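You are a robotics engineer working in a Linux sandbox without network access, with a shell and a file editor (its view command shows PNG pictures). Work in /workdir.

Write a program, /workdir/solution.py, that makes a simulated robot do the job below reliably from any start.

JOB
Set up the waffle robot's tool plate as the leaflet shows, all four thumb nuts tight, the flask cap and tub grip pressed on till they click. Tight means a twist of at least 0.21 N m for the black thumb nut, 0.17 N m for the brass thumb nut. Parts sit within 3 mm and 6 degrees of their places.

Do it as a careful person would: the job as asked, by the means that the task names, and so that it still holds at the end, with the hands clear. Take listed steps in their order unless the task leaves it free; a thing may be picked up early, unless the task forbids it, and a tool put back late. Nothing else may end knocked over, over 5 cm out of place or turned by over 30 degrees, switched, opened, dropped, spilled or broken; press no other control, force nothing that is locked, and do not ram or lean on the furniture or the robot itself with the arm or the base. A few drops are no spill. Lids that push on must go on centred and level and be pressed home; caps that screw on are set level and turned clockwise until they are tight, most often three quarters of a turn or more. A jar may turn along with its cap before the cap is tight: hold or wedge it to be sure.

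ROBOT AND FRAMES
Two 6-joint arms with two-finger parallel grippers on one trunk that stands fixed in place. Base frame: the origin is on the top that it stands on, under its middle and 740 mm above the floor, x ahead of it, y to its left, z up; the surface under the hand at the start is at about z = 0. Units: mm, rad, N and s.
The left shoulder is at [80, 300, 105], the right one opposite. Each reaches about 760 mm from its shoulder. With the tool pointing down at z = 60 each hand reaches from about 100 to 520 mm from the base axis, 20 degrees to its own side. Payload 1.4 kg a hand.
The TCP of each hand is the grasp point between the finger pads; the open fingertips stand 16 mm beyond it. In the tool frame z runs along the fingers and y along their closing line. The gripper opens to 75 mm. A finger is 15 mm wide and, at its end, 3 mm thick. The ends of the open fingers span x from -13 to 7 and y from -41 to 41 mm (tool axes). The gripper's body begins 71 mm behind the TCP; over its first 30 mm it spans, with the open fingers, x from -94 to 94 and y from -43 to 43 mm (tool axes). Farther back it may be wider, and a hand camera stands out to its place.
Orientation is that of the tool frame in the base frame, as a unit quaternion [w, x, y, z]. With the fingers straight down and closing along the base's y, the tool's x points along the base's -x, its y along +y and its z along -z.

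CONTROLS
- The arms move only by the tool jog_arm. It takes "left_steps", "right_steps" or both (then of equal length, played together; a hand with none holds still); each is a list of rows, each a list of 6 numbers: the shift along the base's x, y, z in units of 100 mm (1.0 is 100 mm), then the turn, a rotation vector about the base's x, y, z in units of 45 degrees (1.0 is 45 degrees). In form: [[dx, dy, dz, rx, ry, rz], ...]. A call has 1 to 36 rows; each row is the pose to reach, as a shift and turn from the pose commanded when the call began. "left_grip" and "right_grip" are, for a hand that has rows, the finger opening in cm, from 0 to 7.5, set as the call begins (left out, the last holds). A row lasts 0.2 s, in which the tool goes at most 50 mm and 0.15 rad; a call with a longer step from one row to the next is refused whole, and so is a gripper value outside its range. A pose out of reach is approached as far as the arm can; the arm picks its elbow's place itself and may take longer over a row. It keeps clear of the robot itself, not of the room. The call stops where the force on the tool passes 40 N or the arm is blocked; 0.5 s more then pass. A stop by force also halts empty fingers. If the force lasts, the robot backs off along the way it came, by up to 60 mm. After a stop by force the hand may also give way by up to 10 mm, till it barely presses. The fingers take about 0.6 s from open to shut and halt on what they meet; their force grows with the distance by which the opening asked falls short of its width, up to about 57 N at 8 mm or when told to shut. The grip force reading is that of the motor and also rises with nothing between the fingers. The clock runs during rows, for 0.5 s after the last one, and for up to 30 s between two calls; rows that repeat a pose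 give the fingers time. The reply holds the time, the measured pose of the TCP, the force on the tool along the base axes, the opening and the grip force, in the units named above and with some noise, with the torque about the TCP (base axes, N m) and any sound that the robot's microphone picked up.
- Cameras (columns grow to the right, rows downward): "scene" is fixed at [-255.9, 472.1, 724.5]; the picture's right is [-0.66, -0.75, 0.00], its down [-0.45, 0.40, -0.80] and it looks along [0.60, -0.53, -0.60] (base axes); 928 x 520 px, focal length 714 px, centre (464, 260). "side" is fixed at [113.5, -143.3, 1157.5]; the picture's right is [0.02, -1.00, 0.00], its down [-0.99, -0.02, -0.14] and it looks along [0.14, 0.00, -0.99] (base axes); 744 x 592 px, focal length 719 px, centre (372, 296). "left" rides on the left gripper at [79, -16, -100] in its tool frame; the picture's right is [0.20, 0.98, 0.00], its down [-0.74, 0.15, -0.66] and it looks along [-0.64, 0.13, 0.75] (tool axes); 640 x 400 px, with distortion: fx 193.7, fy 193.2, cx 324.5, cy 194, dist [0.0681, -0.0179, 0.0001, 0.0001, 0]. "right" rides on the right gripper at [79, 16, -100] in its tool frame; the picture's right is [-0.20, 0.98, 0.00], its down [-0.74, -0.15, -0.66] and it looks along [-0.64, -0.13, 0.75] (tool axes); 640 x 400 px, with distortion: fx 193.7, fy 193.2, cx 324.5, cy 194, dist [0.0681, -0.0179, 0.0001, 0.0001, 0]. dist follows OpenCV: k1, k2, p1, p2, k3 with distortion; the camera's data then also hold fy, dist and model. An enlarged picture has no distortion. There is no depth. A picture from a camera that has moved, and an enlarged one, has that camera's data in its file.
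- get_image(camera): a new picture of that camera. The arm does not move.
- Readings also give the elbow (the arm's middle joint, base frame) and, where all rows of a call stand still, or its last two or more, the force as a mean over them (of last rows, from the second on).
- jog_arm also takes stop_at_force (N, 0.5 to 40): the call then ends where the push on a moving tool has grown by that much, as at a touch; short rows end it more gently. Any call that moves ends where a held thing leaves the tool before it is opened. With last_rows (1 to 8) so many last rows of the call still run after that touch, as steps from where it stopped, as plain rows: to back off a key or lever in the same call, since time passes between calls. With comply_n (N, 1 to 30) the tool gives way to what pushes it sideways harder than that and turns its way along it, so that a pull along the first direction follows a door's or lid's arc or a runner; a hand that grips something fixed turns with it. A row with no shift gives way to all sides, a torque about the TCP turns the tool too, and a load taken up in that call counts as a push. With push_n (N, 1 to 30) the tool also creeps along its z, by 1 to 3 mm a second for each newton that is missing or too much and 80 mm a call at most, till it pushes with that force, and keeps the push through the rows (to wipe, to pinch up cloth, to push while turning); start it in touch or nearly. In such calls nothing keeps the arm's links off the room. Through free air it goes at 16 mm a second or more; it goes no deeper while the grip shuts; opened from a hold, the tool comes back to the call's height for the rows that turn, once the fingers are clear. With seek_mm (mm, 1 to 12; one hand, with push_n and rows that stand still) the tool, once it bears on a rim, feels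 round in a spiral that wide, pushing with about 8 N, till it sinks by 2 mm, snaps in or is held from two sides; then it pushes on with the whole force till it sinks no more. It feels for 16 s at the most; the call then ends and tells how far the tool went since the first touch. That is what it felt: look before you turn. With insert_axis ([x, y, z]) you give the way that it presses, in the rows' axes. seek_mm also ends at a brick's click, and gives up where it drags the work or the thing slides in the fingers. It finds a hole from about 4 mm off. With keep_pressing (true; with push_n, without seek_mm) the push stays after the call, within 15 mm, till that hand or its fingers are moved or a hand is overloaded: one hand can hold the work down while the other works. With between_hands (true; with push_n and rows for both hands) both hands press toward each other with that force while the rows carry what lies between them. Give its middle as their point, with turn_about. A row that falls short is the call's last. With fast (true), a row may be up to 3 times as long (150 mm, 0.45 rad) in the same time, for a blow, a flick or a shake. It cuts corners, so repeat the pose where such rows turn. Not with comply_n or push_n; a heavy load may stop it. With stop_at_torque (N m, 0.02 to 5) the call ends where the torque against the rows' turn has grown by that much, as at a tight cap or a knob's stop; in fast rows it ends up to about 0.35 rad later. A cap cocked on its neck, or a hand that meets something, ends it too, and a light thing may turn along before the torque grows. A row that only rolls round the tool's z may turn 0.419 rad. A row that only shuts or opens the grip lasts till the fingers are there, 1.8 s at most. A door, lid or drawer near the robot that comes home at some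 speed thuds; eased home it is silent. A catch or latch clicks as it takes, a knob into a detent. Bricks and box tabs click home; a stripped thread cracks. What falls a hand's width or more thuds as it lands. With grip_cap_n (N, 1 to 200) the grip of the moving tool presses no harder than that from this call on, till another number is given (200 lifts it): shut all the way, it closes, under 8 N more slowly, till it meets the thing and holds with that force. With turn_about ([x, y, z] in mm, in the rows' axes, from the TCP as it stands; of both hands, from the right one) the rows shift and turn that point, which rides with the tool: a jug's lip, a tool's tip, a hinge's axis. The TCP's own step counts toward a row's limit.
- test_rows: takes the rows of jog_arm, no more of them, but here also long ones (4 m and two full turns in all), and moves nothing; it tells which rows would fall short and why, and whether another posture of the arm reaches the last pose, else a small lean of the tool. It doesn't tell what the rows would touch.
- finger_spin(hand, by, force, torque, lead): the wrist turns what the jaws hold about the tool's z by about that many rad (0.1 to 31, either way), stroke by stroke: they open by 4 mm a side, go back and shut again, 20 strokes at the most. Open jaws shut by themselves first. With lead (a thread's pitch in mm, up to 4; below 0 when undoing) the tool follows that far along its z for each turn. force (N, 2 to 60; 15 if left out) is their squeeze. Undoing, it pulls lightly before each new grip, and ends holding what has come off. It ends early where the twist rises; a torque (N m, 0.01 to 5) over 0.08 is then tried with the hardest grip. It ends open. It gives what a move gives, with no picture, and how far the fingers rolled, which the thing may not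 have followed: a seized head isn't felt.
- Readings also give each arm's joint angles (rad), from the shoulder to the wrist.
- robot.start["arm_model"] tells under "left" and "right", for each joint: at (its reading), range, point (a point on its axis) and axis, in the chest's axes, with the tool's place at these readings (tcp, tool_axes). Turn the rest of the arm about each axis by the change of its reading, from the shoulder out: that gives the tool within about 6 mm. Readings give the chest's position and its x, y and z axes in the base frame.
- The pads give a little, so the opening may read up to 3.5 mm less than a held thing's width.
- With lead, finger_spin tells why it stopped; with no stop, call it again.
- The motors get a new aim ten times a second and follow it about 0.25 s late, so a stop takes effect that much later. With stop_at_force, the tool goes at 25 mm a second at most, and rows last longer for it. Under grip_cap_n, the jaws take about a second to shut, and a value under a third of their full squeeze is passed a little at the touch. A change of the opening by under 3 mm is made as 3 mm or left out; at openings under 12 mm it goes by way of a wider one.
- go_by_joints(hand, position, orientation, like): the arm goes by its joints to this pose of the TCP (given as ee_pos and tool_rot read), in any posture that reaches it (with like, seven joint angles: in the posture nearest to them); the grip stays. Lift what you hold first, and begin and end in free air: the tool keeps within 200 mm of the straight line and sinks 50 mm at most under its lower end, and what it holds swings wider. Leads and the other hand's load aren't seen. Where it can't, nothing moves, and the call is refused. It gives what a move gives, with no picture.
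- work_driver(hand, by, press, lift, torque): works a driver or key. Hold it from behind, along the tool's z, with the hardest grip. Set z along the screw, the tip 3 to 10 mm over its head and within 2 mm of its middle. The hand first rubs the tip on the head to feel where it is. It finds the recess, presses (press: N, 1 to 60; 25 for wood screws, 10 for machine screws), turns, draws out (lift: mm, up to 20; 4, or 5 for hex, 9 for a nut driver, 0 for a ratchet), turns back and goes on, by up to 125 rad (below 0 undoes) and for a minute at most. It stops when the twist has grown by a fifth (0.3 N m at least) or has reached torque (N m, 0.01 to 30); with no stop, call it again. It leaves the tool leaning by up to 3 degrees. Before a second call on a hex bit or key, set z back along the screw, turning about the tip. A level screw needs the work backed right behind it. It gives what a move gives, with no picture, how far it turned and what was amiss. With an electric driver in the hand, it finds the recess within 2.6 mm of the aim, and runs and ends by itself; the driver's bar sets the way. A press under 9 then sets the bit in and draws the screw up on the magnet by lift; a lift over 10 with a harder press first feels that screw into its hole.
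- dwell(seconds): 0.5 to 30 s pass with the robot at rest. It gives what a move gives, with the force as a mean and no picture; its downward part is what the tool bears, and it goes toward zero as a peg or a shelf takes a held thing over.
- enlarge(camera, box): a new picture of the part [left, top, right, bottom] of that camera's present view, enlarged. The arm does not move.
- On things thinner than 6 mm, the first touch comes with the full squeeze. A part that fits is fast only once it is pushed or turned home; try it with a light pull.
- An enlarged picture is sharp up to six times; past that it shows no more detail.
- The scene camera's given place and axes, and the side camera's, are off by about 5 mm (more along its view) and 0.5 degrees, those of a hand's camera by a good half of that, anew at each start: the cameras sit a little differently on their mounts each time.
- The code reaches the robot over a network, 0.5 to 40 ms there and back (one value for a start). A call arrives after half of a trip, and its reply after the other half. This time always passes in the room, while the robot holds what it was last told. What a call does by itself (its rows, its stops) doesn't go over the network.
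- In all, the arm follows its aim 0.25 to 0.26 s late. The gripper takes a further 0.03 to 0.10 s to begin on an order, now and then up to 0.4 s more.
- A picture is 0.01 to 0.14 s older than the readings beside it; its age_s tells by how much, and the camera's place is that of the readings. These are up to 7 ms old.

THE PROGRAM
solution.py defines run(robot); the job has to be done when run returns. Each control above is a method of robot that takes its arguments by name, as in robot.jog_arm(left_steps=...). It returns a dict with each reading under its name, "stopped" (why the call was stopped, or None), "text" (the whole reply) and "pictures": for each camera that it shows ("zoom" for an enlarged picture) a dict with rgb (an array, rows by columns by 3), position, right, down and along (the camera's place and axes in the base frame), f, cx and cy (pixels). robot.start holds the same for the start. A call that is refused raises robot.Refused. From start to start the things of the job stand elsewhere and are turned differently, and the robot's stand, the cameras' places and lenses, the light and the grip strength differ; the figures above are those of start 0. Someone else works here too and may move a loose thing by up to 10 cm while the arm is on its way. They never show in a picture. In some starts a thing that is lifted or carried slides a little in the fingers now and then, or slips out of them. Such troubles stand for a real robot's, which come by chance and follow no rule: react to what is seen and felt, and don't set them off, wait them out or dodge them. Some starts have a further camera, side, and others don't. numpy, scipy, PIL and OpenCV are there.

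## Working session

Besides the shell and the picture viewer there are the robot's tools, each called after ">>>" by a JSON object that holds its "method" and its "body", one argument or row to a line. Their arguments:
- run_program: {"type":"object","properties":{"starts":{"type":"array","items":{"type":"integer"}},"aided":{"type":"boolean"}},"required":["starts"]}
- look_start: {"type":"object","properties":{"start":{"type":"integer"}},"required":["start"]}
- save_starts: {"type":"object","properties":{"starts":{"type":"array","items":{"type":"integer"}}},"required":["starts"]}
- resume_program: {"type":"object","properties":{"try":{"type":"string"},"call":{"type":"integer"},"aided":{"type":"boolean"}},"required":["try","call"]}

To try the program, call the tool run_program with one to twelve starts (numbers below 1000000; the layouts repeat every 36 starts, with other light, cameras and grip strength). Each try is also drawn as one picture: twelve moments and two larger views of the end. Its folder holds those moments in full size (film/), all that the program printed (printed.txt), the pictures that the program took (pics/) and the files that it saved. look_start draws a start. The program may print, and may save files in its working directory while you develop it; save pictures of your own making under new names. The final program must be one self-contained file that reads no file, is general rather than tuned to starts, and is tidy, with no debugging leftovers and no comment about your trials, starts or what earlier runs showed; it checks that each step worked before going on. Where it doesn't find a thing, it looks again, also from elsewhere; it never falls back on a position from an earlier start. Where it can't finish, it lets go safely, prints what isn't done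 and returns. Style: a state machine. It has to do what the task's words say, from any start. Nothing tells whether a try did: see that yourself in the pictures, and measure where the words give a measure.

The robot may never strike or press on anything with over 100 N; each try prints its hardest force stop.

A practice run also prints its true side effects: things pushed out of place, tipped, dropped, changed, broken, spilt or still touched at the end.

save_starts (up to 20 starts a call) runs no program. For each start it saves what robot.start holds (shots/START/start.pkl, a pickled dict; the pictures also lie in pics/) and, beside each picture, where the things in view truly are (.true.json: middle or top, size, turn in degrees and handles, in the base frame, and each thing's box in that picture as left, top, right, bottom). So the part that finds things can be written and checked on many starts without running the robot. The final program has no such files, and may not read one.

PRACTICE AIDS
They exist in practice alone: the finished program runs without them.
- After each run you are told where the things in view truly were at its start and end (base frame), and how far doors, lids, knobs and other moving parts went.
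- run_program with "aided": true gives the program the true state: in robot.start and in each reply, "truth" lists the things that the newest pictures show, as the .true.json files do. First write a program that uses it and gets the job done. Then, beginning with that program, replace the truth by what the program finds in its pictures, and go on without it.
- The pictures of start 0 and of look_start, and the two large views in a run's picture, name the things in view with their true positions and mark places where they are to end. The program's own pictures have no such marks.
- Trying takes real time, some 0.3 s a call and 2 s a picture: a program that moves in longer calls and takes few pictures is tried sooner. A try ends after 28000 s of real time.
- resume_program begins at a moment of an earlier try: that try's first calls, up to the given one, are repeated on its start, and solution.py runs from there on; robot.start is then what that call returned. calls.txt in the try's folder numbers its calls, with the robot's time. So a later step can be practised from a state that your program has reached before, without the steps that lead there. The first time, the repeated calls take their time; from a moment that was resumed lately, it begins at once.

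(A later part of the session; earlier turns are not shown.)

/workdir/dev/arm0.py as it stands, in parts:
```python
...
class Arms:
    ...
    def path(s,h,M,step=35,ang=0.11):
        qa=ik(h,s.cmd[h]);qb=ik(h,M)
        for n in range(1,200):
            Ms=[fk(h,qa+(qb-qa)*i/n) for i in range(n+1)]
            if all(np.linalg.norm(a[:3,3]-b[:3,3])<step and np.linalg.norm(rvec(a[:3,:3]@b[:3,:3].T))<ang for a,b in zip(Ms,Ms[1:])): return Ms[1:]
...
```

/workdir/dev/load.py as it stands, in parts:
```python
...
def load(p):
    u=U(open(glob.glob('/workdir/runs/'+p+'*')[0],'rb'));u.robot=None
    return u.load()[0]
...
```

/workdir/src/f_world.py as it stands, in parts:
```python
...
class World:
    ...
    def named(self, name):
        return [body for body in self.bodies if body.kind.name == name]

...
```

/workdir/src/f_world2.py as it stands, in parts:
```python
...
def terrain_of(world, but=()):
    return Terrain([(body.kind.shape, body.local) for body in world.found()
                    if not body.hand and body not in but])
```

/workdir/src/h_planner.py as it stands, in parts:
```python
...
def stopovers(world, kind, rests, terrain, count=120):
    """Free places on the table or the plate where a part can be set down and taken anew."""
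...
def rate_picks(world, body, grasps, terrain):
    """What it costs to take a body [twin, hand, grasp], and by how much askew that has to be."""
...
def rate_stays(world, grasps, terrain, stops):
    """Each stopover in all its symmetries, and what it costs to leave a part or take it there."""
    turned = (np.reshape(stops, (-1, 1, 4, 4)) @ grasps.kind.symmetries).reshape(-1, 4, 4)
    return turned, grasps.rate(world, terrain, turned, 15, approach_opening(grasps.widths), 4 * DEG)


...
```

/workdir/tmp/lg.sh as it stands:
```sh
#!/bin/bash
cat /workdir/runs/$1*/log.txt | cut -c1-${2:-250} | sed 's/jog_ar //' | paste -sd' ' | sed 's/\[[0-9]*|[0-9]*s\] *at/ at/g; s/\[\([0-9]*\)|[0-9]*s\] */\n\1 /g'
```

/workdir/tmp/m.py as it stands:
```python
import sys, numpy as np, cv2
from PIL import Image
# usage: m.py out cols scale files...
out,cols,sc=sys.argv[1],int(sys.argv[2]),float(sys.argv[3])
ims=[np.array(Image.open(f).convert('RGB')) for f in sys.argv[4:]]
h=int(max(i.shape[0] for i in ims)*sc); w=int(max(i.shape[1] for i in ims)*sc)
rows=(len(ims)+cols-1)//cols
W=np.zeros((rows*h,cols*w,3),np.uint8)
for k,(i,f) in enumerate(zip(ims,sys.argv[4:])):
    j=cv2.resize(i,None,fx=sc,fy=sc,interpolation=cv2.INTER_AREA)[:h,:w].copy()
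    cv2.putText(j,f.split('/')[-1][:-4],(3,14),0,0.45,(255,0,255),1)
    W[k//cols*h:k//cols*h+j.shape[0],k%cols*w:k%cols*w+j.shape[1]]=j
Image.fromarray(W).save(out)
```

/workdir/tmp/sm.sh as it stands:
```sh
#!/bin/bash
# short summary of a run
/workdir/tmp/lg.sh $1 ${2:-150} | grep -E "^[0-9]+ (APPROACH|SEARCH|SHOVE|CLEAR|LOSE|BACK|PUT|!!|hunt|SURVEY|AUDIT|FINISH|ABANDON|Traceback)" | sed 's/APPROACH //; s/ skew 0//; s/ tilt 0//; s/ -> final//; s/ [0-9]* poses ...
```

>>> {"method": "run_program", "body": {
  "starts": [38,39,40,41,42,43,44]
}}

```text
start 38: the program ran to its end; ended at 767 s after 472 calls; force stops 0; side effects: none; picture: runs/043_start38/film.png
truly, at the start (base frame, mm): fork dock middle [291.0, 56.0, 6.0], turned -122.0 degrees; flask holder middle [454.0, 17.0, 18.0], turned 13.0 degrees; tub cradle middle [244.0, -528.0, 8.0], turned -114.0 degrees; fork body middle [216.0, 231.0, 23.0], turned -61.0 degrees; fork skewer middle [593.0, -1.0, 6.0], turned -46.0 degrees; fork skewer middle [86.0, 117.0, 6.0], turned 35.0 degrees; fork clamp middle [473.0, 186.0, 8.0], turned -82.0 degrees; small flask middle [169.0, -667.0, 46.0], turned -151.0 degrees; small batter tub middle [530.0, -637.0, 23.0], turned 66.0 degrees; corded pull block middle [365.0, -678.0, 16.0], turned -131.0 degrees; oil brush middle [428.0, -545.0, 36.0], turned 81.0 degrees; black thumb nut middle [354.0, 148.0, 8.0], turned 5.0 degrees; black thumb nut middle [508.0, -253.0, 8.0], turned 2.0 degrees; black thumb nut middle [446.0, -270.0, 8.0], turned 52.0 degrees; brass thumb nut middle [189.0, -78.0, 8.0], turned -126.0 degrees; flask cap middle [450.0, -85.0, 9.0], turned -159.0 degrees
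truly, at the end (base frame, mm): fork dock middle [277.0, -125.0, 18.0], turned -90.0 degrees; flask holder middle [278.0, -215.0, 30.0], turned -90.0 degrees; tub cradle middle [315.0, -300.0, 20.0], turned -90.0 degrees; fork body middle [241.0, 217.0, 23.0], turned -85.0 degrees; fork skewer middle [593.0, -1.0, 6.0], turned -46.0 degrees; fork skewer middle [86.0, 117.0, 6.0], turned 35.0 degrees; fork clamp middle [473.0, 186.0, 8.0], turned -82.0 degrees; small flask middle [169.0, -667.0, 46.0], turned -151.0 degrees; small batter tub middle [530.0, -637.0, 23.0], turned 66.0 degrees; corded pull block middle [365.0, -678.0, 16.0], turned -131.0 degrees; oil brush middle [428.0, -545.0, 36.0], turned 81.0 degrees; black thumb nut middle [237.0, -125.0, 30.0], turned -78.0 degrees; black thumb nut middle [237.0, -215.0, 30.0], turned 113.0 degrees; black thumb nut middle [237.0, -300.0, 30.0], turned -81.0 degrees; brass thumb nut middle [189.0, -78.0, 8.0], turned -126.0 degrees; flask cap middle [450.0, -85.0, 9.0], turned -159.0 degrees
30])
  File "/workdir/dev/hooks.py", line 70, in add
    t=time.time();r=_add(h,v,places);log('      hunt',h.kind.name,len(h.poses),'poses ->',None if r is None else f(r.pose[:3,3])+f(rotvec(r.pose)/DEG,0)+' %.2f %d %s'%(r.support,r.evidence,r.certain),'%ds'%(time.time()-t));return r
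                    ~~~~^^^^^^^^^^^^
  File "/workdir/src/g_hunt.py", line 100, in add
    guesses += [self.weigh(pose) for guess in guesses for pose in self.kind.reversals(guess.pose)]
                                                                  ~~~~~~~~~~~~~~~~~~~^^^^^^^^^^^^
  File "/workdir/src/e_parts.py", line 61, in reversals
    return [each for each in turned if each[2, 2] > -0.7 or (X, 180) in self.tumbles]
                                                            ^^^^^^^^^^^^^^^^^^^^^^^^
ValueError: The truth value of an array with more than one element is ambiguous. Use a.any() or a.all()

real 1216 cpu 228 MB 597

start 39: the program ran to its end; ended at 1618 s after 1076 calls; force stops 0; side effects: none; picture: runs/043_start39/film.png
truly, at the start (base frame, mm): fork dock middle [220.0, 61.0, 6.0], turned -52.0 degrees; flask holder middle [401.0, 70.0, 18.0], turned 50.0 degrees; tub cradle middle [294.0, -371.0, 8.0], turned -101.0 degrees; fork body middle [236.0, 192.0, 23.0], turned -65.0 degrees; fork skewer middle [491.0, 171.0, 6.0], turned -84.0 degrees; fork skewer middle [228.0, 362.0, 6.0], turned -14.0 degrees; fork clamp middle [377.0, 239.0, 8.0], turned 94.0 degrees; small flask middle [444.0, -579.0, 46.0], turned -15.0 degrees; small batter tub middle [234.0, -464.0, 23.0], turned -88.0 degrees; corded pull block middle [404.0, -483.0, 16.0], turned 0.0 degrees; oil brush middle [239.0, -568.0, 36.0], turned 76.0 degrees; black thumb nut middle [538.0, -17.0, 8.0], turned 177.0 degrees; black thumb nut middle [497.0, -224.0, 8.0], turned 151.0 degrees; black thumb nut middle [431.0, -82.0, 8.0], turned -126.0 degrees; brass thumb nut middle [543.0, -85.0, 8.0], turned 127.0 degrees; flask cap middle [434.0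, -144.0, 9.0], turned -103.0 degrees
truly, at the end (base frame, mm): fork dock middle [276.0, -25.0, 18.0], turned -90.0 degrees; flask holder middle [279.0, -115.0, 30.0], turned -90.0 degrees; tub cradle middle [315.0, -200.0, 20.0], turned -90.0 degrees; fork body middle [304.0, -26.0, 38.0], turned -90.0 degrees; fork skewer middle [348.0, -8.0, 32.0], turned -91.0 degrees; fork skewer middle [347.0, -46.0, 32.0], turned -91.0 degrees; fork clamp middle [303.0, -26.0, 43.0], turned 87.0 degrees; small flask middle [307.0, -115.0, 62.0], turned -27.0 degrees; small batter tub middle [342.0, -200.0, 39.0], turned -90.0 degrees; corded pull block middle [260.0, -280.0, 28.0], turned -90.0 degrees; oil brush middle [360.0, -280.0, 52.0], turned 76.0 degrees; black thumb nut middle [237.0, -25.0, 30.0], turned -43.0 degrees; black thumb nut middle [237.0, -115.0, 30.0], turned -59.0 degrees; black thumb nut middle [237.0, -200.0, 30.0], turned -84.0 degrees; brass thumb nut middle [304.0, -26.0, 59.0], turned 75.0 degrees; flask cap middle [307.0, -115.0, 105.0], turned 62.0 degrees
The plate is set up.
real 2365 cpu 369 MB 466

start 40: the program ran to its end; ended at 524 s after 275 calls; force stops 0; side effects: none; picture: runs/043_start40/film.png
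truly, at the start (base frame, mm): fork dock middle [141.0, -98.0, 6.0], turned -60.0 degrees; flask holder middle [311.0, 176.0, 18.0], turned -105.0 degrees; tub cradle middle [323.0, -575.0, 8.0], turned 154.0 degrees; fork body middle [107.0, 85.0, 23.0], turned -145.0 degrees; fork skewer middle [557.0, 66.0, 6.0], turned -46.0 degrees; fork skewer middle [460.0, 213.0, 6.0], turned -75.0 degrees; fork clamp middle [291.0, 71.0, 8.0], turned -97.0 degrees; small flask middle [387.0, -720.0, 46.0], turned -158.0 degrees; small batter tub middle [174.0, -575.0, 23.0], turned 28.0 degrees; corded pull block middle [614.0, -548.0, 16.0], turned 67.0 degrees; oil brush middle [455.0, -313.0, 36.0], turned 162.0 degrees; black thumb nut middle [451.0, 41.0, 8.0], turned 82.0 degrees; black thumb nut middle [443.0, -402.0, 8.0], turned -68.0 degrees; black thumb nut middle [513.0, -441.0, 8.0], turned -133.0 degrees; brass thumb nut middle [536.0, -200.0, 8.0], turned 86.0 degrees; flask cap middle [454.0, -136.0, 9.0], turned 67.0 degrees
truly, at the end (base frame, mm): fork dock middle [170.0, -87.0, 12.0], turned -59.0 degrees; flask holder middle [278.0, -215.0, 30.0], turned -90.0 degrees; tub cradle middle [315.0, -300.0, 20.0], turned -90.0 degrees; fork body middle [107.0, 85.0, 23.0], turned -145.0 degrees; fork skewer middle [557.0, 66.0, 6.0], turned -46.0 degrees; fork skewer middle [460.0, 213.0, 6.0], turned -75.0 degrees; fork clamp middle [291.0, 71.0, 8.0], turned -97.0 degrees; small flask middle [387.0, -720.0, 46.0], turned -158.0 degrees; small batter tub middle [174.0, -575.0, 23.0], turned 28.0 degrees; corded pull block middle [614.0, -548.0, 16.0], turned 67.0 degrees; oil brush middle [455.0, -313.0, 36.0], turned 162.0 degrees; black thumb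 nut middle [451.0, 41.0, 8.0], turned 82.0 degrees; black thumb nut middle [443.0, -402.0, 8.0], turned -68.0 degrees; black thumb nut middle [513.0, -441.0, 8.0], turned -133.0 degrees; brass thumb nut middle [536.0, -200.0, 8.0], turned 86.0 degrees; flask cap middle [454.0, -136.0, 9.0], turned 67.0 degrees
Not done: fork dock, black nut of the tub cradle, black nut of the flask holder, black nut of the fork dock, fork body, left skewer, right skewer, fork clamp, brass nut, batter tub, flask, tub grip, flask cap, oil brush, pull block
real 760 cpu 141 MB 427

start 41: the program ran to its end; ended at 1717 s after 1073 calls; force stops 0; side effects: none; picture: runs/043_start41/film.png
truly, at the start (base frame, mm): fork dock middle [268.0, 108.0, 6.0], turned 99.0 degrees; flask holder middle [420.0, 73.0, 18.0], turned -60.0 degrees; tub cradle middle [207.0, -397.0, 8.0], turned -89.0 degrees; fork body middle [242.0, 208.0, 23.0], turned -24.0 degrees; fork skewer middle [517.0, 196.0, 6.0], turned -74.0 degrees; fork skewer middle [219.0, 302.0, 6.0], turned 54.0 degrees; fork clamp middle [453.0, 309.0, 8.0], turned 15.0 degrees; small flask middle [592.0, -467.0, 46.0], turned -80.0 degrees; small batter tub middle [197.0, -511.0, 23.0], turned -101.0 degrees; corded pull block middle [389.0, -394.0, 16.0], turned 131.0 degrees; oil brush middle [473.0, -555.0, 36.0], turned -79.0 degrees; black thumb nut middle [483.0, -177.0, 8.0], turned -155.0 degrees; black thumb nut middle [192.0, -55.0, 8.0], turned 79.0 degrees; black thumb nut middle [516.0, -56.0, 8.0], turned -64.0 degrees; brass thumb nut middle [466.0, -291.0, 8.0], turned -12.0 degrees; flask cap middle [138.0, -138.0, 9.0], turned 47.0 degrees
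truly, at the end (base frame, mm): fork dock middle [277.0, -25.0, 18.0], turned -90.0 degrees; flask holder middle [279.0, -115.0, 30.0], turned -90.0 degrees; tub cradle middle [314.0, -200.0, 20.0], turned -90.0 degrees; fork body middle [304.0, -25.0, 38.0], turned 91.0 degrees; fork skewer middle [348.0, -6.0, 32.0], turned -90.0 degrees; fork skewer middle [348.0, -44.0, 32.0], turned -90.0 degrees; fork clamp middle [304.0, -25.0, 43.0], turned -91.0 degrees; small flask middle [308.0, -115.0, 62.0], turned -50.0 degrees; small batter tub middle [341.0, -200.0, 39.0], turned -90.0 degrees; corded pull block middle [260.0, -280.0, 28.0], turned -90.0 degrees; oil brush middle [360.0, -280.0, 52.0], turned 180.0 degrees; black thumb nut middle [237.0, -115.0, 30.0], turned 41.0 degrees; black thumb nut middle [237.0, -200.0, 30.0], turned -67.0 degrees; black thumb nut middle [237.0, -25.0, 30.0], turned 87.0 degrees; brass thumb nut middle [304.0, -25.0, 59.0], turned -140.0 degrees; flask cap middle [308.0, -115.0, 105.0], turned 117.0 degrees
The plate is set up.
real 2479 cpu 421 MB 342

start 42: the program ran to its end; ended at 1678 s after 735 calls; force stops 0; side effects: none; picture: runs/043_start42/film.png
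truly, at the start (base frame, mm): fork dock middle [144.0, 447.0, 6.0], turned -61.0 degrees; flask holder middle [374.0, 295.0, 18.0], turned -99.0 degrees; tub cradle middle [188.0, -171.0, 8.0], turned -91.0 degrees; fork body middle [246.0, 315.0, 23.0], turned -111.0 degrees; fork skewer middle [477.0, 19.0, 6.0], turned -175.0 degrees; fork skewer middle [399.0, 397.0, 6.0], turned -91.0 degrees; fork clamp middle [525.0, 453.0, 8.0], turned -28.0 degrees; small flask middle [305.0, -401.0, 46.0], turned -87.0 degrees; small batter tub middle [284.0, -260.0, 23.0], turned -81.0 degrees; corded pull block middle [363.0, -168.0, 16.0], turned -152.0 degrees; oil brush middle [425.0, -137.0, 36.0], turned -177.0 degrees; black thumb nut middle [251.0, 518.0, 8.0], turned -35.0 degrees; black thumb nut middle [181.0, 69.0, 8.0], turned -6.0 degrees; black thumb nut middle [524.0, 241.0, 8.0], turned 42.0 degrees; brass thumb nut middle [477.0, -205.0, 8.0], turned -40.0 degrees; flask cap middle [492.0, 189.0, 9.0], turned 4.0 degrees
truly, at the end (base frame, mm): fork dock middle [276.0, 175.0, 18.0], turned -90.0 degrees; flask holder middle [278.0, 85.0, 30.0], turned -90.0 degrees; tub cradle middle [314.0, 0.0, 20.0], turned -90.0 degrees; fork body middle [246.0, 315.0, 23.0], turned -111.0 degrees; fork skewer middle [477.0, 19.0, 6.0], turned -175.0 degrees; fork skewer middle [399.0, 397.0, 6.0], turned -91.0 degrees; fork clamp middle [525.0, 453.0, 8.0], turned -28.0 degrees; small flask middle [305.0, -401.0, 46.0], turned -87.0 degrees; small batter tub middle [284.0, -260.0, 23.0], turned -81.0 degrees; corded pull block middle [363.0, -168.0, 16.0], turned -152.0 degrees; oil brush middle [425.0, -137.0, 36.0], turned -177.0 degrees; black thumb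 nut middle [237.0, 85.0, 30.0], turned 24.0 degrees; black thumb nut middle [198.0, 231.0, 8.0], turned -161.0 degrees; black thumb nut middle [237.0, 0.0, 30.0], turned -41.0 degrees; brass thumb nut middle [477.0, -205.0, 8.0], turned -40.0 degrees; flask cap middle [492.0, 189.0, 9.0], turned 4.0 degrees
Not done: black nut of the fork dock, fork body, left skewer, right skewer, fork clamp, brass nut, batter tub, flask, tub grip, flask cap, oil brush, pull block
real 2234 cpu 559 MB 440

start 43: the program ran to its end; ended at 673 s after 411 calls; force stops 0; side effects: none; picture: runs/043_start43/film.png
truly, at the start (base frame, mm): fork dock middle [186.0, 542.0, 6.0], turned 148.0 degrees; flask holder middle [309.0, 509.0, 18.0], turned -179.0 degrees; tub cradle middle [185.0, 43.0, 8.0], turned -102.0 degrees; fork body middle [80.0, 533.0, 23.0], turned 72.0 degrees; fork skewer middle [420.0, 622.0, 6.0], turned -9.0 degrees; fork skewer middle [288.0, 753.0, 6.0], turned -55.0 degrees; fork clamp middle [510.0, 616.0, 8.0], turned 94.0 degrees; small flask middle [437.0, 251.0, 46.0], turned -51.0 degrees; small batter tub middle [255.0, -138.0, 23.0], turned 154.0 degrees; corded pull block middle [453.0, -175.0, 16.0], turned -8.0 degrees; oil brush middle [496.0, 31.0, 36.0], turned -128.0 degrees; black thumb nut middle [503.0, 399.0, 8.0], turned -24.0 degrees; black thumb nut middle [152.0, 237.0, 8.0], turned -97.0 degrees; black thumb nut middle [461.0, 89.0, 8.0], turned 16.0 degrees; brass thumb nut middle [396.0, 19.0, 8.0], turned -134.0 degrees; flask cap middle [475.0, 157.0, 9.0], turned -34.0 degrees
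truly, at the end (base frame, mm): fork dock middle [277.0, 375.0, 18.0], turned -90.0 degrees; flask holder middle [278.0, 285.0, 30.0], turned -90.0 degrees; tub cradle middle [315.0, 200.0, 20.0], turned -90.0 degrees; fork body middle [195.0, 501.0, 23.0], turned 80.0 degrees; fork skewer middle [420.0, 622.0, 6.0], turned -9.0 degrees; fork skewer middle [288.0, 753.0, 6.0], turned -55.0 degrees; fork clamp middle [510.0, 616.0, 8.0], turned 94.0 degrees; small flask middle [437.0, 251.0, 46.0], turned -51.0 degrees; small batter tub middle [255.0, -138.0, 23.0], turned 154.0 degrees; corded pull block middle [453.0, -175.0, 16.0], turned -8.0 degrees; oil brush middle [496.0, 31.0, 36.0], turned -128.0 degrees; black thumb nut middle [237.0, 285.0, 30.0], turned -175.0 degrees; black thumb nut middle [237.0, 200.0, 30.0], turned -153.0 degrees; black thumb nut middle [237.0, 375.0, 30.0], turned 160.0 degrees; brass thumb nut middle [396.0, 19.0, 8.0], turned -134.0 degrees; flask cap middle [475.0, 157.0, 9.0], turned -34.0 degrees
30])
  File "/workdir/dev/hooks.py", line 70, in add
    t=time.time();r=_add(h,v,places);log('      hunt',h.kind.name,len(h.poses),'poses ->',None if r is None else f(r.pose[:3,3])+f(rotvec(r.pose)/DEG,0)+' %.2f %d %s'%(r.support,r.evidence,r.certain),'%ds'%(time.time()-t));return r
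                    ~~~~^^^^^^^^^^^^
  File "/workdir/src/g_hunt.py", line 100, in add
    guesses += [self.weigh(pose) for guess in guesses for pose in self.kind.reversals(guess.pose)]
                                                                  ~~~~~~~~~~~~~~~~~~~^^^^^^^^^^^^
  File "/workdir/src/e_parts.py", line 61, in reversals
    return [each for each in turned if each[2, 2] > -0.7 or (X, 180) in self.tumbles]
                                                            ^^^^^^^^^^^^^^^^^^^^^^^^
ValueError: The truth value of an array with more than one element is ambiguous. Use a.any() or a.all()

real 1044 cpu 148 MB 403

start 44: the program ran to its end; ended at 1761 s after 1076 calls; force stops 0; side effects: none; picture: runs/043_start44/film.png
truly, at the start (base frame, mm): fork dock middle [251.0, -29.0, 6.0], turned -103.0 degrees; flask holder middle [429.0, -11.0, 18.0], turned -54.0 degrees; tub cradle middle [226.0, -474.0, 8.0], turned -78.0 degrees; fork body middle [470.0, 172.0, 23.0], turned 80.0 degrees; fork skewer middle [66.0, 106.0, 6.0], turned 161.0 degrees; fork skewer middle [371.0, 244.0, 6.0], turned -21.0 degrees; fork clamp middle [143.0, -61.0, 8.0], turned -108.0 degrees; small flask middle [498.0, -629.0, 46.0], turned 162.0 degrees; small batter tub middle [152.0, -625.0, 23.0], turned -93.0 degrees; corded pull block middle [452.0, -245.0, 16.0], turned 97.0 degrees; oil brush middle [319.0, -657.0, 36.0], turned 11.0 degrees; black thumb nut middle [504.0, 82.0, 8.0], turned -80.0 degrees; black thumb nut middle [343.0, 89.0, 8.0], turned -119.0 degrees; black thumb nut middle [497.0, -161.0, 8.0], turned -30.0 degrees; brass thumb nut middle [437.0, -183.0, 8.0], turned 5.0 degrees; flask cap middle [191.0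, -174.0, 9.0], turned -159.0 degrees
truly, at the end (base frame, mm): fork dock middle [277.0, -125.0, 18.0], turned -90.0 degrees; flask holder middle [278.0, -215.0, 30.0], turned -90.0 degrees; tub cradle middle [315.0, -300.0, 20.0], turned -90.0 degrees; fork body middle [304.0, -126.0, 38.0], turned 90.0 degrees; fork skewer middle [346.0, -145.0, 30.0], turned -90.0 degrees; fork skewer middle [347.0, -107.0, 31.0], turned -90.0 degrees; fork clamp middle [304.0, -125.0, 44.0], turned -89.0 degrees; small flask middle [306.0, -215.0, 62.0], turned 176.0 degrees; small batter tub middle [342.0, -300.0, 39.0], turned -90.0 degrees; corded pull block middle [360.0, -344.0, 80.0], turned 90.0 degrees; oil brush middle [360.0, -380.0, 52.0], turned 122.0 degrees; black thumb nut middle [237.0, -125.0, 30.0], turned -147.0 degrees; black thumb nut middle [237.0, -215.0, 30.0], turned 78.0 degrees; black thumb nut middle [237.0, -300.0, 30.0], turned 38.0 degrees; brass thumb nut middle [304.0, -126.0, 61.0], turned -16.0 degrees; flask cap middle [306.0, -215.0, 105.0], turned 171.0 degrees
Not done: pull block
real 2643 cpu 598 MB 462
```

```bash
cd /workdir; for s in 40 42; do echo == $s; tmp/sm.sh 043_start$s 120 | grep -v Slipped | head -70; done
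```

```text
== 40
0 SURVEY  
58 cradle right w30 at [313 -601 -0] 
85 holder left w58 at [339 168 0] -> [201 41 0] 
107 holder right w58 at [201 41 -0] 
132 dock right w30 at [166 -85 -0] 
146 !! DROP dock row 5 of 12 at [222 -89 53] 
148 LOSE_LOAD  
150 SEARCH  
158 hunt dock -> [194.9 -73.9 7.7][-1 -10 -58] 0.81 197 False 14s 
166 hunt dock -> [195.0 -73.9 8.0][-1 -10 -58] 0.85 427 True 32s 
168 dock left w30 tilt 5 at [195 -74 9] 
177 dock right w54 tilt -10 at [195 -74 8] 
187 dock left w30 tilt 6 at [195 -74 8] 
197 dock right w54 tilt -10 at [195 -74 8] 
207 dock left w30 tilt 6 at [195 -74 8] 
217 dock right w54 tilt -10 at [195 -74 8] 
227 dock left w30 tilt 6 at [195 -74 8] 
237 dock right w54 tilt -10 at [195 -74 8] 
247 dock left w30 tilt 6 at [195 -74 8] 
257 dock right w54 tilt -10 at [195 -74 8] 
267 dock left w30 tilt 6 at [195 -74 8] 
273 FINISH cradle [0.3 0.1 -0.2] 0.3 holder [-0.3 0.0 -0.1] 0.3 
== 42
0 SURVEY  
61 cradle right w58 at [209 -173 -0] 
87 holder left w58 at [396 290 -0] 
113 dock left w30 tilt -9 at [162 460 0] 
118 SEARCH  
125 hunt dock -> [240.3 406.1 -0.5][-0 0 -71] 0.96 122 False 13s 
133 hunt dock -> [240.3 406.1 -0.6][-0 0 -71] 0.92 358 True 30s 
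136 dock left w30 tilt -10 at [240 406 -0] 
149 !! DROP dock row 12 of 18 at [311 245 36] 
151 LOSE_LOAD  
153 SEARCH  
160 hunt dock -> [308.5 243.8 7.3][-10 -9 -85] 0.95 269 False 18s 
168 hunt dock -> [308.5 243.8 7.2][-10 -9 -85] 0.90 484 True 28s 
171 dock left w54 tilt -2 at [309 244 7] 
196 nut left w28 at [175 67 0] 
209 !! DROP nut row 4 of 9 at [198 38 34] 
211 LOSE_LOAD  
213 SEARCH  
220 hunt nut -> [160.1 35.3 -4.3][1 -0 -0] 0.89 42 False 4s 
228 hunt nut -> [159.9 35.6 15.7][-17 178 -5] 0.76 87 True 7s 
231 nut left w28 at [519 239 -0] 
297 nut left w28 at [246 517 0] 
310 !! DROP nut row 3 of 30 at [261 503 29] 
312 LOSE_LOAD  
314 SEARCH  
321 hunt nut -> [260.5 502.7 0.9][-0 -1 -169] 0.97 50 False 8s 
328 hunt nut -> [260.5 502.9 0.8][-1 -0 -0] 0.97 91 True 13s 
330 nut left w28 at [260 503 0] 
397 CLEAR_WAY  
397 SHOVE  
408 SEARCH  
415 hunt nut -> [160.0 66.4 15.5][178 17 -1] 0.76 44 False 5s 
422 hunt nut -> [159.8 66.2 16.0][177 17 -1] 0.80 83 True 10s 
422 CLEAR_WAY  
422 SHOVE  
432 SEARCH  
439 hunt nut -> [159.7 94.8 14.0][178 17 0] 0.84 48 False 8s 
446 hunt nut -> [159.1 94.0 15.6][177 17 1] 0.84 87 True 14s 
446 CLEAR_WAY  
446 SHOVE  
456 SEARCH  
465 hunt nut -> [157.7 132.6 8.9][80 1 1] 0.70 13 False 9s 
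472 hunt nut -> [158.6 126.1 16.5][178 17 3] 0.85 64 True 10s 
472 CLEAR_WAY  
472 SHOVE  
482 SEARCH  
491 hunt nut -> [159.5 159.4 15.1][178 17 1] 0.82 51 False 1s 
499 hunt nut -> [159.4 159.3 15.3][0 179 -2] 0.80 79 True 3s 
499 CLEAR_WAY  
499 SHOVE  
510 SEARCH  
519 hunt nut -> [150.0 137.6 14.0][-0 -179 1] 0.83 22 False 3s 
527 hunt nut -> [149.3 136.0 16.1][178 17 -1] 0.81 51 True 6s 
527 CLEAR_WAY  
527 SHOVE  
538 SEARCH  
548 hunt nut -> [150.8 169.1 15.4][178 17 1] 0.84 54 False 4s 
556 hunt nut -> [150.6 169.0 15.6][178 18 2] 0.81 88 True 8s 
556 CLEAR_WAY  
556 SHOVE  
567 SEARCH  
576 hunt nut -> [179.3 172.2 14.8][-18 179 -1] 0.85 55 False 3s 
583 hunt nut -> [178.9 171.6 15.7][178 18 1] 0.86 97 True 11s 
583 CLEAR_WAY  
583 SHOVE  
594 SEARCH  
604 hunt nut -> [189.0 205.0 14.0][-0 -180 1] 0.90 46 False 4s 
611 hunt nut -> [188.5 204.0 15.3][-18 179 -2] 0.85 89 True 6s 
611 CLEAR_WAY  
611 SHOVE  
```

```bash
cd /workdir && tmp/lg.sh 043_start40 170 | sed -n '/^168 /,/^190 /p' | cut -c1-170; ls runs/043_start42/*.pkl | tr '\n' ' ' | sed 's/runs.043_start42.//g' | cut -c1-500; grep -n "view" runs/043_start42/log.txt | awk -F'[[|]' '$2>215 && $2<232 || $2>410 && $2<425' | cut -c1-60; grep -n "def right_way_round" -A28 src/g_finder.py
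```

```text
168 APPROACH dock left w30 tilt 5 skew 0 at [195 -74 9] -> final 
169 l 34 [19.3 -73.0 -37.5]  -> [138.9 -105.0 129.8] F [1 -6 1] M [0.06 -0.04 -0.02] gap 63.4 0.2   t276  at [-0.1 0.7 -0.1] 
170 l 1 [0.0 0.0 0.0] {'left_grip': 4.4} -> [138.3 -104.4 129.7] F [-0 -6 2] M [0.08 -0.01 0.02] gap 44.4 0.0   t277 
171 view 35 left plate 0.85 holder 0.82 dock 0.91 
172 l 5 [-0.0 -2.2 -71.3]  -> [138.5 -107.2 61.1] F [-0 -0 3] M [0.07 -0.07 0.02] gap 44.4 0.0   t279  at [-0.4 0.1 -0.2] 
173 view 36 left dock 0.84 plate 0.88 holder 0.96 
173 CHOOSE fork dock try 2 missing [] 
174 l 21 [248.5 205.0 190.9]  -> [388.5 98.5 251.1] F [2 -2 3] M [0.06 0.02 -0.06] gap 44.4 0.1   t285 
175 l 21 [-190.7 440.9 54.5]  -> [197.2 538.9 305.9] F [2 1 3] M [0.06 0.00 -0.03] gap 44.4 0.1   t290  at [-0.3 0.7 2.0] 
177 APPROACH dock right w54 tilt -10 skew 0 at [195 -74 8] -> final 
178 r 19 [119.3 368.4 -64.7]  -> [316.5 -168.6 238.2] F [0 1 -2] M [0.06 0.00 0.01] gap 74.9 0.1   t296 
179 r 19 [-132.8 120.1 -118.5]  -> [183.4 -50.2 122.8] F [-1 -1 2] M [-0.02 -0.03 0.04] gap 74.9 0.1   t300  at [0.4 -0.4 -1.6] 
180 r 1 [0.0 0.0 0.0] {'right_grip': 6.8} -> [183.8 -50.7 122.5] F [-1 -3 0] M [0.02 -0.01 -0.04] gap 67.9 0.0   t301 
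181 view 37 right plate 0.88 clamp 0.93 dock 0.57 
182 r 5 [-0.6 -1.4 -66.3]  -> [182.5 -50.8 56.9] F [1 0 2] M [-0.05 0.02 -0.01] gap 67.9 0.0   t303  at [-0.1 0.6 0.6] 
183 view 38 right dock 0.55 plate 0.94 
183 CHOOSE fork dock try 3 missing [] 
184 r 19 [149.3 -124.4 174.4]  -> [331.8 -176.2 231.0] F [2 2 3] M [-0.08 -0.02 0.01] gap 67.9 0.0   t309 
185 r 19 [-134.1 -361.6 74.6]  -> [198.1 -538.7 304.8] F [1 0 -1] M [-0.05 0.00 -0.04] gap 67.9 0.0   t313  at [0.6 -0.5 0.9] 
187 APPROACH dock left w30 tilt 6 skew 0 at [195 -74 8] -> final 
188 l 22 [161.3 -472.0 27.2]  -> [356.7 65.5 333.0] F [-4 4 -8] M [-0.08 -0.01 -0.02] gap 44.4 0.0   t319 
189 l 22 [-219.8 -170.7 -203.2]  -> [137.8 -104.0 129.0] F [-0 -4 2] M [0.07 -0.04 0.01] gap 44.4 0.1   t324  at [-1.2 1.5 -0.7] 
190 l 1 [0.0 0.0 0.0] {'left_grip': 4.4} -> [137.8 -104.0 129.1] F [1 -4 2] M [0.03 0.00 0.01] gap 44.4 0.2   t325 
s0059_choose.pkl s0084_choose.pkl s0111_choose.pkl s0118_search.pkl s0133_choose.pkl s0151_lose_load.pkl s0153_search.pkl s0168_choose.pkl s0194_choose.pkl s0211_lose_load.pkl s0213_search.pkl s0228_choose.pkl s0251_choose.pkl s0295_choose.pkl s0312_lose_load.pkl s0314_search.pkl s0328_choose.pkl s0352_choose.pkl s0397_choose.pkl s0408_search.pkl s0422_choose.pkl s0432_search.pkl s0446_choose.pkl s0456_search.pkl s0472_choose.pkl s0482_search.pkl s0499_choose.pkl s0510_search.pkl s0527_choose.pk
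275:[220|719s]   view 44 left plate 0.89 dock 0.89 cradle 0.
281:[228|746s]   view 45 right plate 0.89 cradle 0.94 dock 0
607:[415|1169s]   view 92 right cradle 0.92 holder 0.95 plat
611:[422|1190s]   view 93 right dock 0.83 holder 0.90 plate 
133:def right_way_round(world, view, body):
134-    """A part's pose, turned end for end if a picture shows its marks better that way."""
135-    kind, pose = body.kind, body.local
136-    poses, body.local = [pose, *kind.reversals(pose)], None
137-    fits = [try_pose(world, view, kind, each, spread(0.7, 0.3, 0.3, 1)) for each in poses]
138-    body.local = pose
139-    supports = np.array([fit.support if fit else 0.0 for fit in fits])
140-    supports -= [0.1 * (not body.fell and not kind.same_side_up(each, pose)) for each in poses]
141-    return poses[supports.argmax()] if supports.max() > supports[0] + 0.03 > 0.03 else pose
142-
143-
144-def on_table(view, brown, kind, pose):
145-    """Whether the table's brown, or what is known to stand on it, surrounds a part."""
146-    width, length = kind.core[:2]
147-    ring = apply(pose, kind.shape.middle * (1, 1, 0)) * (1, 1, 0) + rounded_outline(
148-        *[np.hypot(width, length) + 30] * 2, np.hypot(width, length) / 2 + 15, 8)[0]
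149-    pixels = view.project(ring)[0]
150-    return np.where(view.within(pixels), view.lookup(brown, pixels), 0.5).mean() > 0.5
151-
152-
153-def sightings(world, view, kinds):
154-    """What a picture shows of these kinds of part, the most convincing first."""
155-    colours = colour_maps(view)
156-    if colours is None:
157-        return []
158-    known = cv2.resize(explained(world, view), colours['red'].shape[::-1],
159-                       interpolation=cv2.INTER_NEAREST)
160-    brown = np.where(known, 0.6, colours['brown'])
161-    for plate in world.named('plate'):
```

```bash
cd /workdir && cat > tmp/t1.py <<'EOF'
import sys,time,glob,re; sys.path[:0]=['/workdir/dev','/workdir/src']
from load import *
for n in (166,173,183,193):
    J=load('043_start40/s%04d_choose'%n);b=J.world.named('dock')[0];print(b.local[:3].round(2),b.hunted,b.fell)
J=load('043_start42/s0422_choose');w=J.world;b=J.body;g=J.grasps[b.kind];print(b.local.round(2))
T=terrain_of(w,but=[b]);p,sk=rate_picks(w,b,g,T);print(np.isfinite(p).sum(),sk)
for r in b.kind.rests:
    st=np.array(list(stopovers(w,b.kind,[r],T)));tu,s=rate_stays(w,g,T,st)
    ok=np.isfinite(s).any((0,1));print(len(st),[(round(np.degrees(np.arctan2(t[1,2],-t[2,2]))),int(t[0,1])) for t in g.tools[ok]][::3])
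EOF
python3 tmp/t1.py; python3 tmp/m.py tmp/o.png 3 0.6 runs/043_start40/v03[678].jpg runs/043_start42/v0{44,45,93}.jpg
```

```text
[[  0.52   0.84  -0.15 195.03]
 [ -0.84   0.53   0.1  -73.68]
 [  0.17   0.07   0.98   8.7 ]] True True
[[ -0.51  -0.85  -0.15 195.08]
 [  0.84  -0.53   0.12 -74.01]
 [ -0.18  -0.06   0.98   8.24]] True True
[[  0.51   0.85  -0.15 194.94]
 [ -0.84   0.53   0.12 -73.96]
 [  0.18   0.06   0.98   8.23]] True True
[[ -0.51  -0.85  -0.15 195.05]
 [  0.84  -0.53   0.12 -74.01]
 [ -0.18  -0.06   0.98   8.23]] True True
[[  0.98   0.19   0.   159.54]
 [  0.19  -0.98  -0.    65.73]
 [  0.     0.    -1.    16.  ]
 [  0.     0.     0.     1.  ]]
81 0.0
15 [(0, 1), (10, 1), (20, 1), (30, 1), (-50, 1), (-40, 1), (-30, 1), (-20, 1), (-10, 1)]
120 [(40, 1), (50, 1), (60, 1), (70, 1), (80, 1), (90, 1), (100, 1), (110, 1), (120, 1), (-140, 1), (-130, 1), (-120, 1), (-110, 1), (-100, 1), (-90, 1), (-80, 1), (-70, 1), (-60, 1)]
15 [(170, 1)]
```

View /workdir/tmp/o.png

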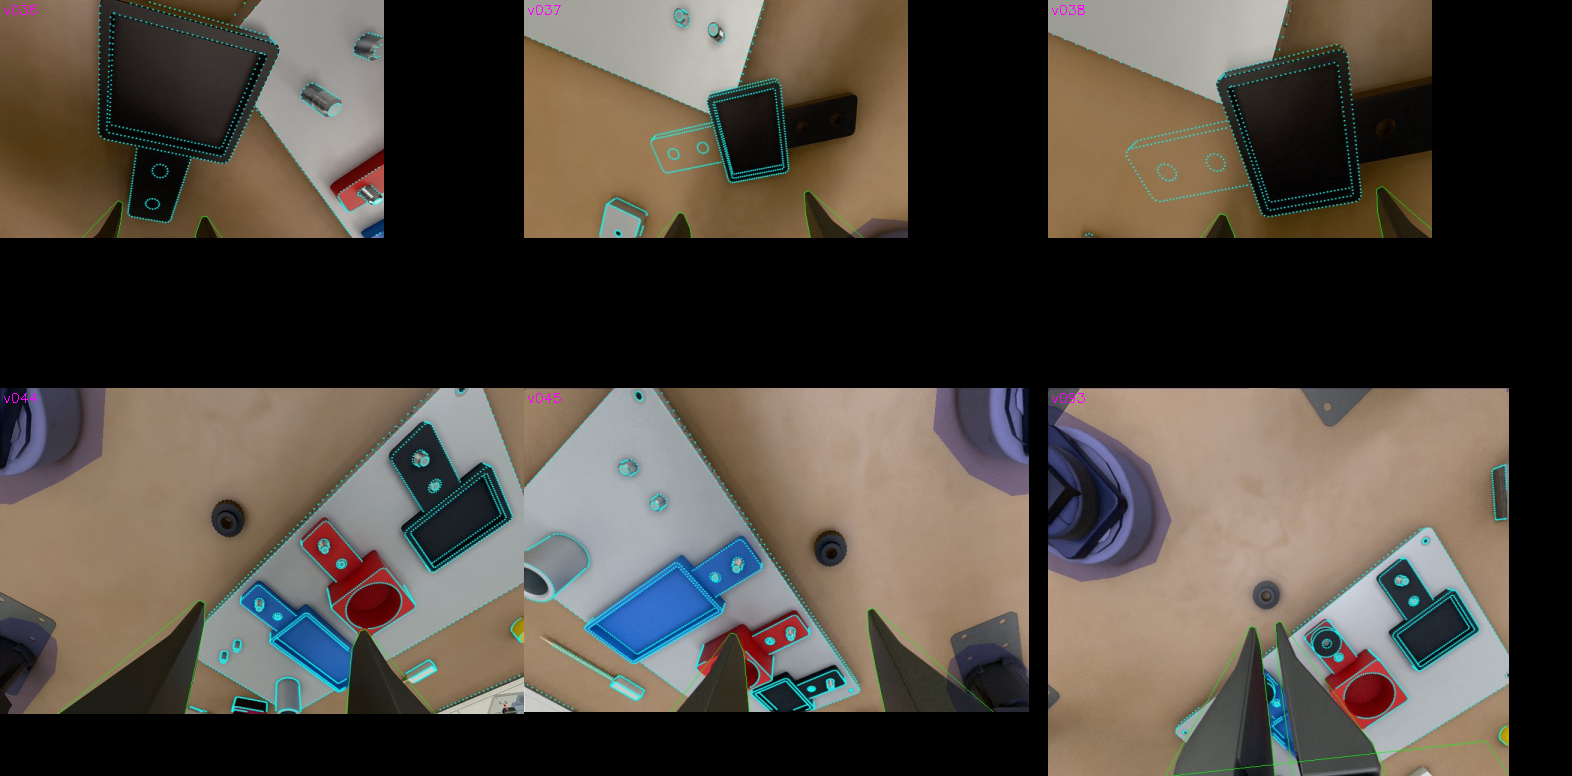

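```bash
cd /workdir && tmp/sm.sh 043_start44 130 | grep -v Slipped | cut -c1-110 | head -80; cat tmp/p.py; sed -n 100,132p src/g_finder.py
```

```text
0 SURVEY  
139 cradle right w30 at [251 -467 -0] 
168 holder right w30 tilt 9 at [448 7 -0] 
199 dock right w30 at [275 -34 0] 
228 nut right w28 at [495 -159 -0] 
233 SEARCH  
240 hunt nut -> [522.5 -202.7 -0.8][-0 0 -0] 0.95 48 False 6s 
247 hunt nut -> [522.2 -202.7 -0.4][-0 0 11] 0.93 85 True 14s 
249 nut right w28 at [522 -203 -0] 
314 nut right w28 at [340 91 0] 
382 nut left w28 at [502 84 -0] 
450 body left w44 tilt 19 at [468 174 -0] 
476 skewer left w12 tilt 20 at [352 205 -0] 
489 !! DROP skewer row 3 of 20 at [361 186 33] 
491 LOSE_LOAD  
493 SEARCH  
500 hunt skewer -> [360.6 185.7 -1.1][-1 -4 -25] 0.99 69 False 10s 
507 hunt skewer -> [359.8 186.1 0.3][0 -3 -25] 1.00 132 True 26s 
509 skewer left w12 tilt 20 at [360 187 0] 
537 skewer right w36 at [77 148 0] 
545 !! Blocked 
545 BACK_OFF  
559 skewer left w36 tilt -9 at [77 148 0] -> [172 51 0] 
583 skewer right w12 at [172 53 0] 
607 clamp right w60 at [140 -60 -0] 
621 LOSE_LOAD  
623 SEARCH  
631 hunt clamp -> [175.8 -63.6 -6.2][5 10 75] 0.71 26 False 9s 
638 hunt clamp -> [179.9 -62.3 -0.5][-0 1 74] 0.93 129 True 10s 
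641 clamp right w60 at [180 -62 -0] 
671 brass right w24 at [435 -181 0] 
731 tub right w50 at [151 -625 0] 
758 flask right w21 tilt 29 at [497 -628 -0] 
784 grip right w32 tilt 10 at [495 -469 11] -> [169 -103 11] 
797 !! DROP grip row 4 of 35 at [504 -430 44] 
799 LOSE_LOAD  
801 SEARCH  
808 hunt grip -> [508.0 -431.1 9.9][81 44 45] 0.91 69 False 11s 
815 hunt grip -> [507.8 -431.0 10.2][81 44 45] 0.90 108 True 9s 
817 grip right w32 tilt 20 at [507 -432 11] -> [169 -103 11] 
841 grip left w32 tilt 49 at [169 -103 11] -> [222 -17 0] 
863 grip right w32 at [223 -18 0] 
892 cap right w29 at [189 -173 0] 
922 brush right w30 at [319 -656 0] 
935 !! DROP brush row 12 of 19 at [373 -468 61] 
937 LOSE_LOAD  
939 SEARCH  
946 hunt brush -> [367.7 -465.7 8.3][74 45 52] 0.83 38 False 14s 
953 hunt brush -> [368.0 -465.9 7.6][72 45 52] 0.87 115 True 17s 
955 brush right w30 tilt 8 at [368 -466 7] -> [100 87 13] 
977 brush right w30 tilt 48 at [100 83 13] 
1008 pull right w51 tilt 9 at [450 -243 -0] 
1020 !! DROP pull row 11 of 20 at [360 -339 109] 
1022 LOSE_LOAD  
1024 SEARCH  
1031 hunt pull -> [294.3 -325.9 100.8][-171 0 -1] 0.82 39 False 18s 
1038 hunt pull -> [300.0 -228.8 40.9][-168 0 -4] 0.75 32 False 20s 
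1045 hunt pull -> [300.0 -228.8 40.9][-168 0 -4] 0.75 32 False 24s 
1053 hunt pull -> None 28s 
1061 hunt pull -> None 39s 
1068 hunt pull -> [576.5 -372.2 13.9][26 -22 -87] 0.93 46 False 48s 
1075 hunt pull -> [567.5 -373.6 44.0][124 126 6] 0.73 56 True 38s 
1075 CLEAR_WAY  
1075 SHOVE  
1075 FINISH cradle [0.3 -0.1 -0.1] 0.1 holder [0.0 -0.2 -0.1] 0.2 dock [0.2 -0.3 -0.1] 0.2 nut [-0.1 -0.1 0.0]
import sys; sys.path.insert(0,'/workdir/dev')
from data import *
from h_planner import *
PY=[-150,150,-250,-150,-250,-150,50,250,-250,-150,-150,-150,-150,150]
GR=[(476,-342),(684,-79),(446,-361),(490,-314),(551,-334),(439,-50),(624,-186),(442,373),(517,-488),(464,-142),(550,-458),(536,-398),(449,-265),(455,268)]
G={n:Grasps(k) for n,k in KINDS.items() if k.pinches}
for st in map(int,sys.argv[1:]):
    w=World([],{h:np.zeros(6) for h in SIDES})
    for n,M in truth(st): [b for b in w.named(n) if b.local is None][0].local=M
    P=shift(315,PY[st])@turn(Z,-np.pi/2);w.named('plate')[0].local=P
    w.named('stand')[0].local=shift(495,PY[st]-300);w.named('leaflet')[0].local=P@shift(-30,265)
    w.named('grip')[0].local=shift(*GR[st])@turn(Z,st*1.)@shift(y=13.5)@KINDS['grip'].rests[0]
    t=time.time();out=[]
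    for s in leaflet_steps():
        goal=w.named(s.base)[0].local@shift(*s.seat)
        b=[b for b in w.named(s.part) if not b.fitted][0];txt=s.part+':'
        for i in range(5):
            m=plan_move(w,b,G[s.part],s,goal)
            if m is None: txt+='NONE(%d,%d)'%tuple(b.local[:2,3]);break
            T=b.local@m.twin@m.grasp;T2=m.target@m.grasp
            tl=lambda T:round(np.degrees(np.arcsin(-T[2,0])))
            txt+='%s%d/%d'%(m.hand[0],m.width,tl(T))+('>%d'%tl(T2) if tl(T2)!=tl(T) else '')+('s%d'%np.degrees(m.skew) if m.skew else '')+','
            b.local=m.target
            if m.final: break
        b.local=goal;b.fitted=True;out.append(txt[:-1])
    print(st,round(time.time()-t),' '.join(out),flush=True)
        best[norm(cells - cells[i]) * CELL < min(max(width, length) / 2, 40)] = 0


@dataclass
class Sighting:
    kind: Kind
    seen: np.ndarray  # its pose in the camera's frame
    support: float
    patch: float
    shown: float  # the share of its edges that lie in the open

    @property
    def merit(self):
        return self.support + self.patch + 0.3 * self.shown + 2 * (0.25 - self.kind.support)


def try_pose(world, view, kind, pose, deviations, patch=0.85):
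    """Fits a kind of part near a pose."""
    others = [(body.kind.shape, world.pose(body)) for body in world.found()]
    cov = kind.doubt(pose, deviations) + world.table_doubt(view, pose[:3, 3])
    for _ in range(2):
        edges = visible_edges(view, kind.shape, pose, others)
        if len(edges) < 20:
            return None
        middle = apply(pose, kind.shape.middle)
        fit = refine(view, edges, middle, cov, search(view, edges, middle, cov), (2.0, 1.4, 1.0))
        pose, cov = fit.motion @ pose, cov / 25
        if fit.support < kind.support - 0.1:
            return None
    shown = len(edges) / len(kind.shape.edges(apply(inv(pose), view.eye))[0])
    return Sighting(kind, inv(view.pose) @ pose, fit.support, patch, shown)
```

```bash
cd /workdir && tmp/lg.sh 043_start44 400 | sed -n '/^509 APP/,/^735 /p' | grep -E "^[0-9]+ [A-Z]{4}|held err|Blocked|stopped in" | grep -v "CHOOSE\|GRASP\|CARRY\|ALIGN\|held err" | cut -c1-150; tmp/lg.sh 043_start44 900 | grep FINISH
```

```text
509 APPROACH skewer left w12 tilt 20 skew 0 at [360 187 0] -> final 
530 INSERT [-0.0 1.7 8.5][0.1 0.1 0.2] 
531 RELEASE [0.7 0.8 -0.5][-0.2 0.1 0.3] 
534 CHECK [-0.5 0.0 -0.2] 0.9 
537 APPROACH skewer right w36 tilt 0 skew 0 at [77 148 0] -> final 
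545 !! Blocked 
545 BACK_OFF  
559 APPROACH skewer left w36 tilt -9 skew 0 at [77 148 0] -> [172 51 0] 
576 RELEASE [0.4 1.2 -0.4][0.3 0.1 -0.3] 
583 APPROACH skewer right w12 tilt 0 skew 0 at [172 53 0] -> final 
601 INSERT [0.1 -0.5 8.6][0.2 -0.0 -0.7] 
602 RELEASE [-1.2 0.6 -0.3][-0.2 0.1 -0.0] 
605 CHECK [-0.6 0.2 0.6] 1.2 
607 APPROACH clamp right w60 tilt 0 skew 0 at [140 -60 -0] -> final 
621 r 14 [167.8 -68.4 59.1]  -> [216.1 -67.0 81.7] F [-1 -0 -0] M [-0.01 -0.01 -0.03] gap 0.0 42.0 stopped in row 7 (right hand): the held thing left 
621 LOSE_LOAD  
623 SEARCH  
641 APPROACH clamp right w60 tilt 0 skew 0 at [180 -62 -0] -> final 
661 INSERT [0.0 -0.4 26.4][0.2 0.0 0.2] 
666 RELEASE [-0.4 -0.5 0.9][0.2 0.1 0.1] 
669 CHECK [-0.3 -0.2 0.5] 3.4 
671 APPROACH brass right w24 tilt 0 skew 0 at [435 -181 0] -> final 
688 INSERT [0.1 -0.3 12.2][-0.2 0.1 -0.0] 
689 RELEASE [-1.4 0.6 5.3][0.3 0.2 0.1] 
692 REACH_NUT [-0.2 0.1 5.6] 0.6 
715 r 12 [1.9 -0.9 -0.8] {'grip_cap_n': 26, 'stop_at_torque': 0.1, 'fast': True, 'right_grip': 0.0} -> [301.0 -118.9 78.4] F [2 3 2] M [0.04 -0.12 -0.
717 TIGHTEN [1.9 -1.2 1.5] 0.8 
729 CHECK [1.4 -1.2 1.4] 0.7 
731 APPROACH tub right w50 tilt 0 skew 0 at [151 -625 0] -> final 
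1075 FINISH cradle [0.3 -0.1 -0.1] 0.1 holder [0.0 -0.2 -0.1] 0.2 dock [0.2 -0.3 -0.1] 0.2 nut [-0.1 -0.1 0.0] 0.2 nut [-0.0 -0.0 0.0] 0.2 nut [-0.1 0.1 0.1] 0.3 body [-0.4 0.5 0.3] 1.1 skewer [-0.5 -0.5 -0.5] 1.1 skewer [-1.9 -0.9 1.0] 4.7 clamp [-0.3 -0.8 0.5] 4.5 brass [1.0 -1.1 0.9] 0.7 tub [-1.1 0.1 0.2] 0.8 flask [0.2 -0.0 0.7] 0.3 grip [1.3 -0.2 -0.3] 6.1 cap [0.1 -0.1 0.0] 0.6 brush [-0.1 -0.4 -0.4] 0.1 
```

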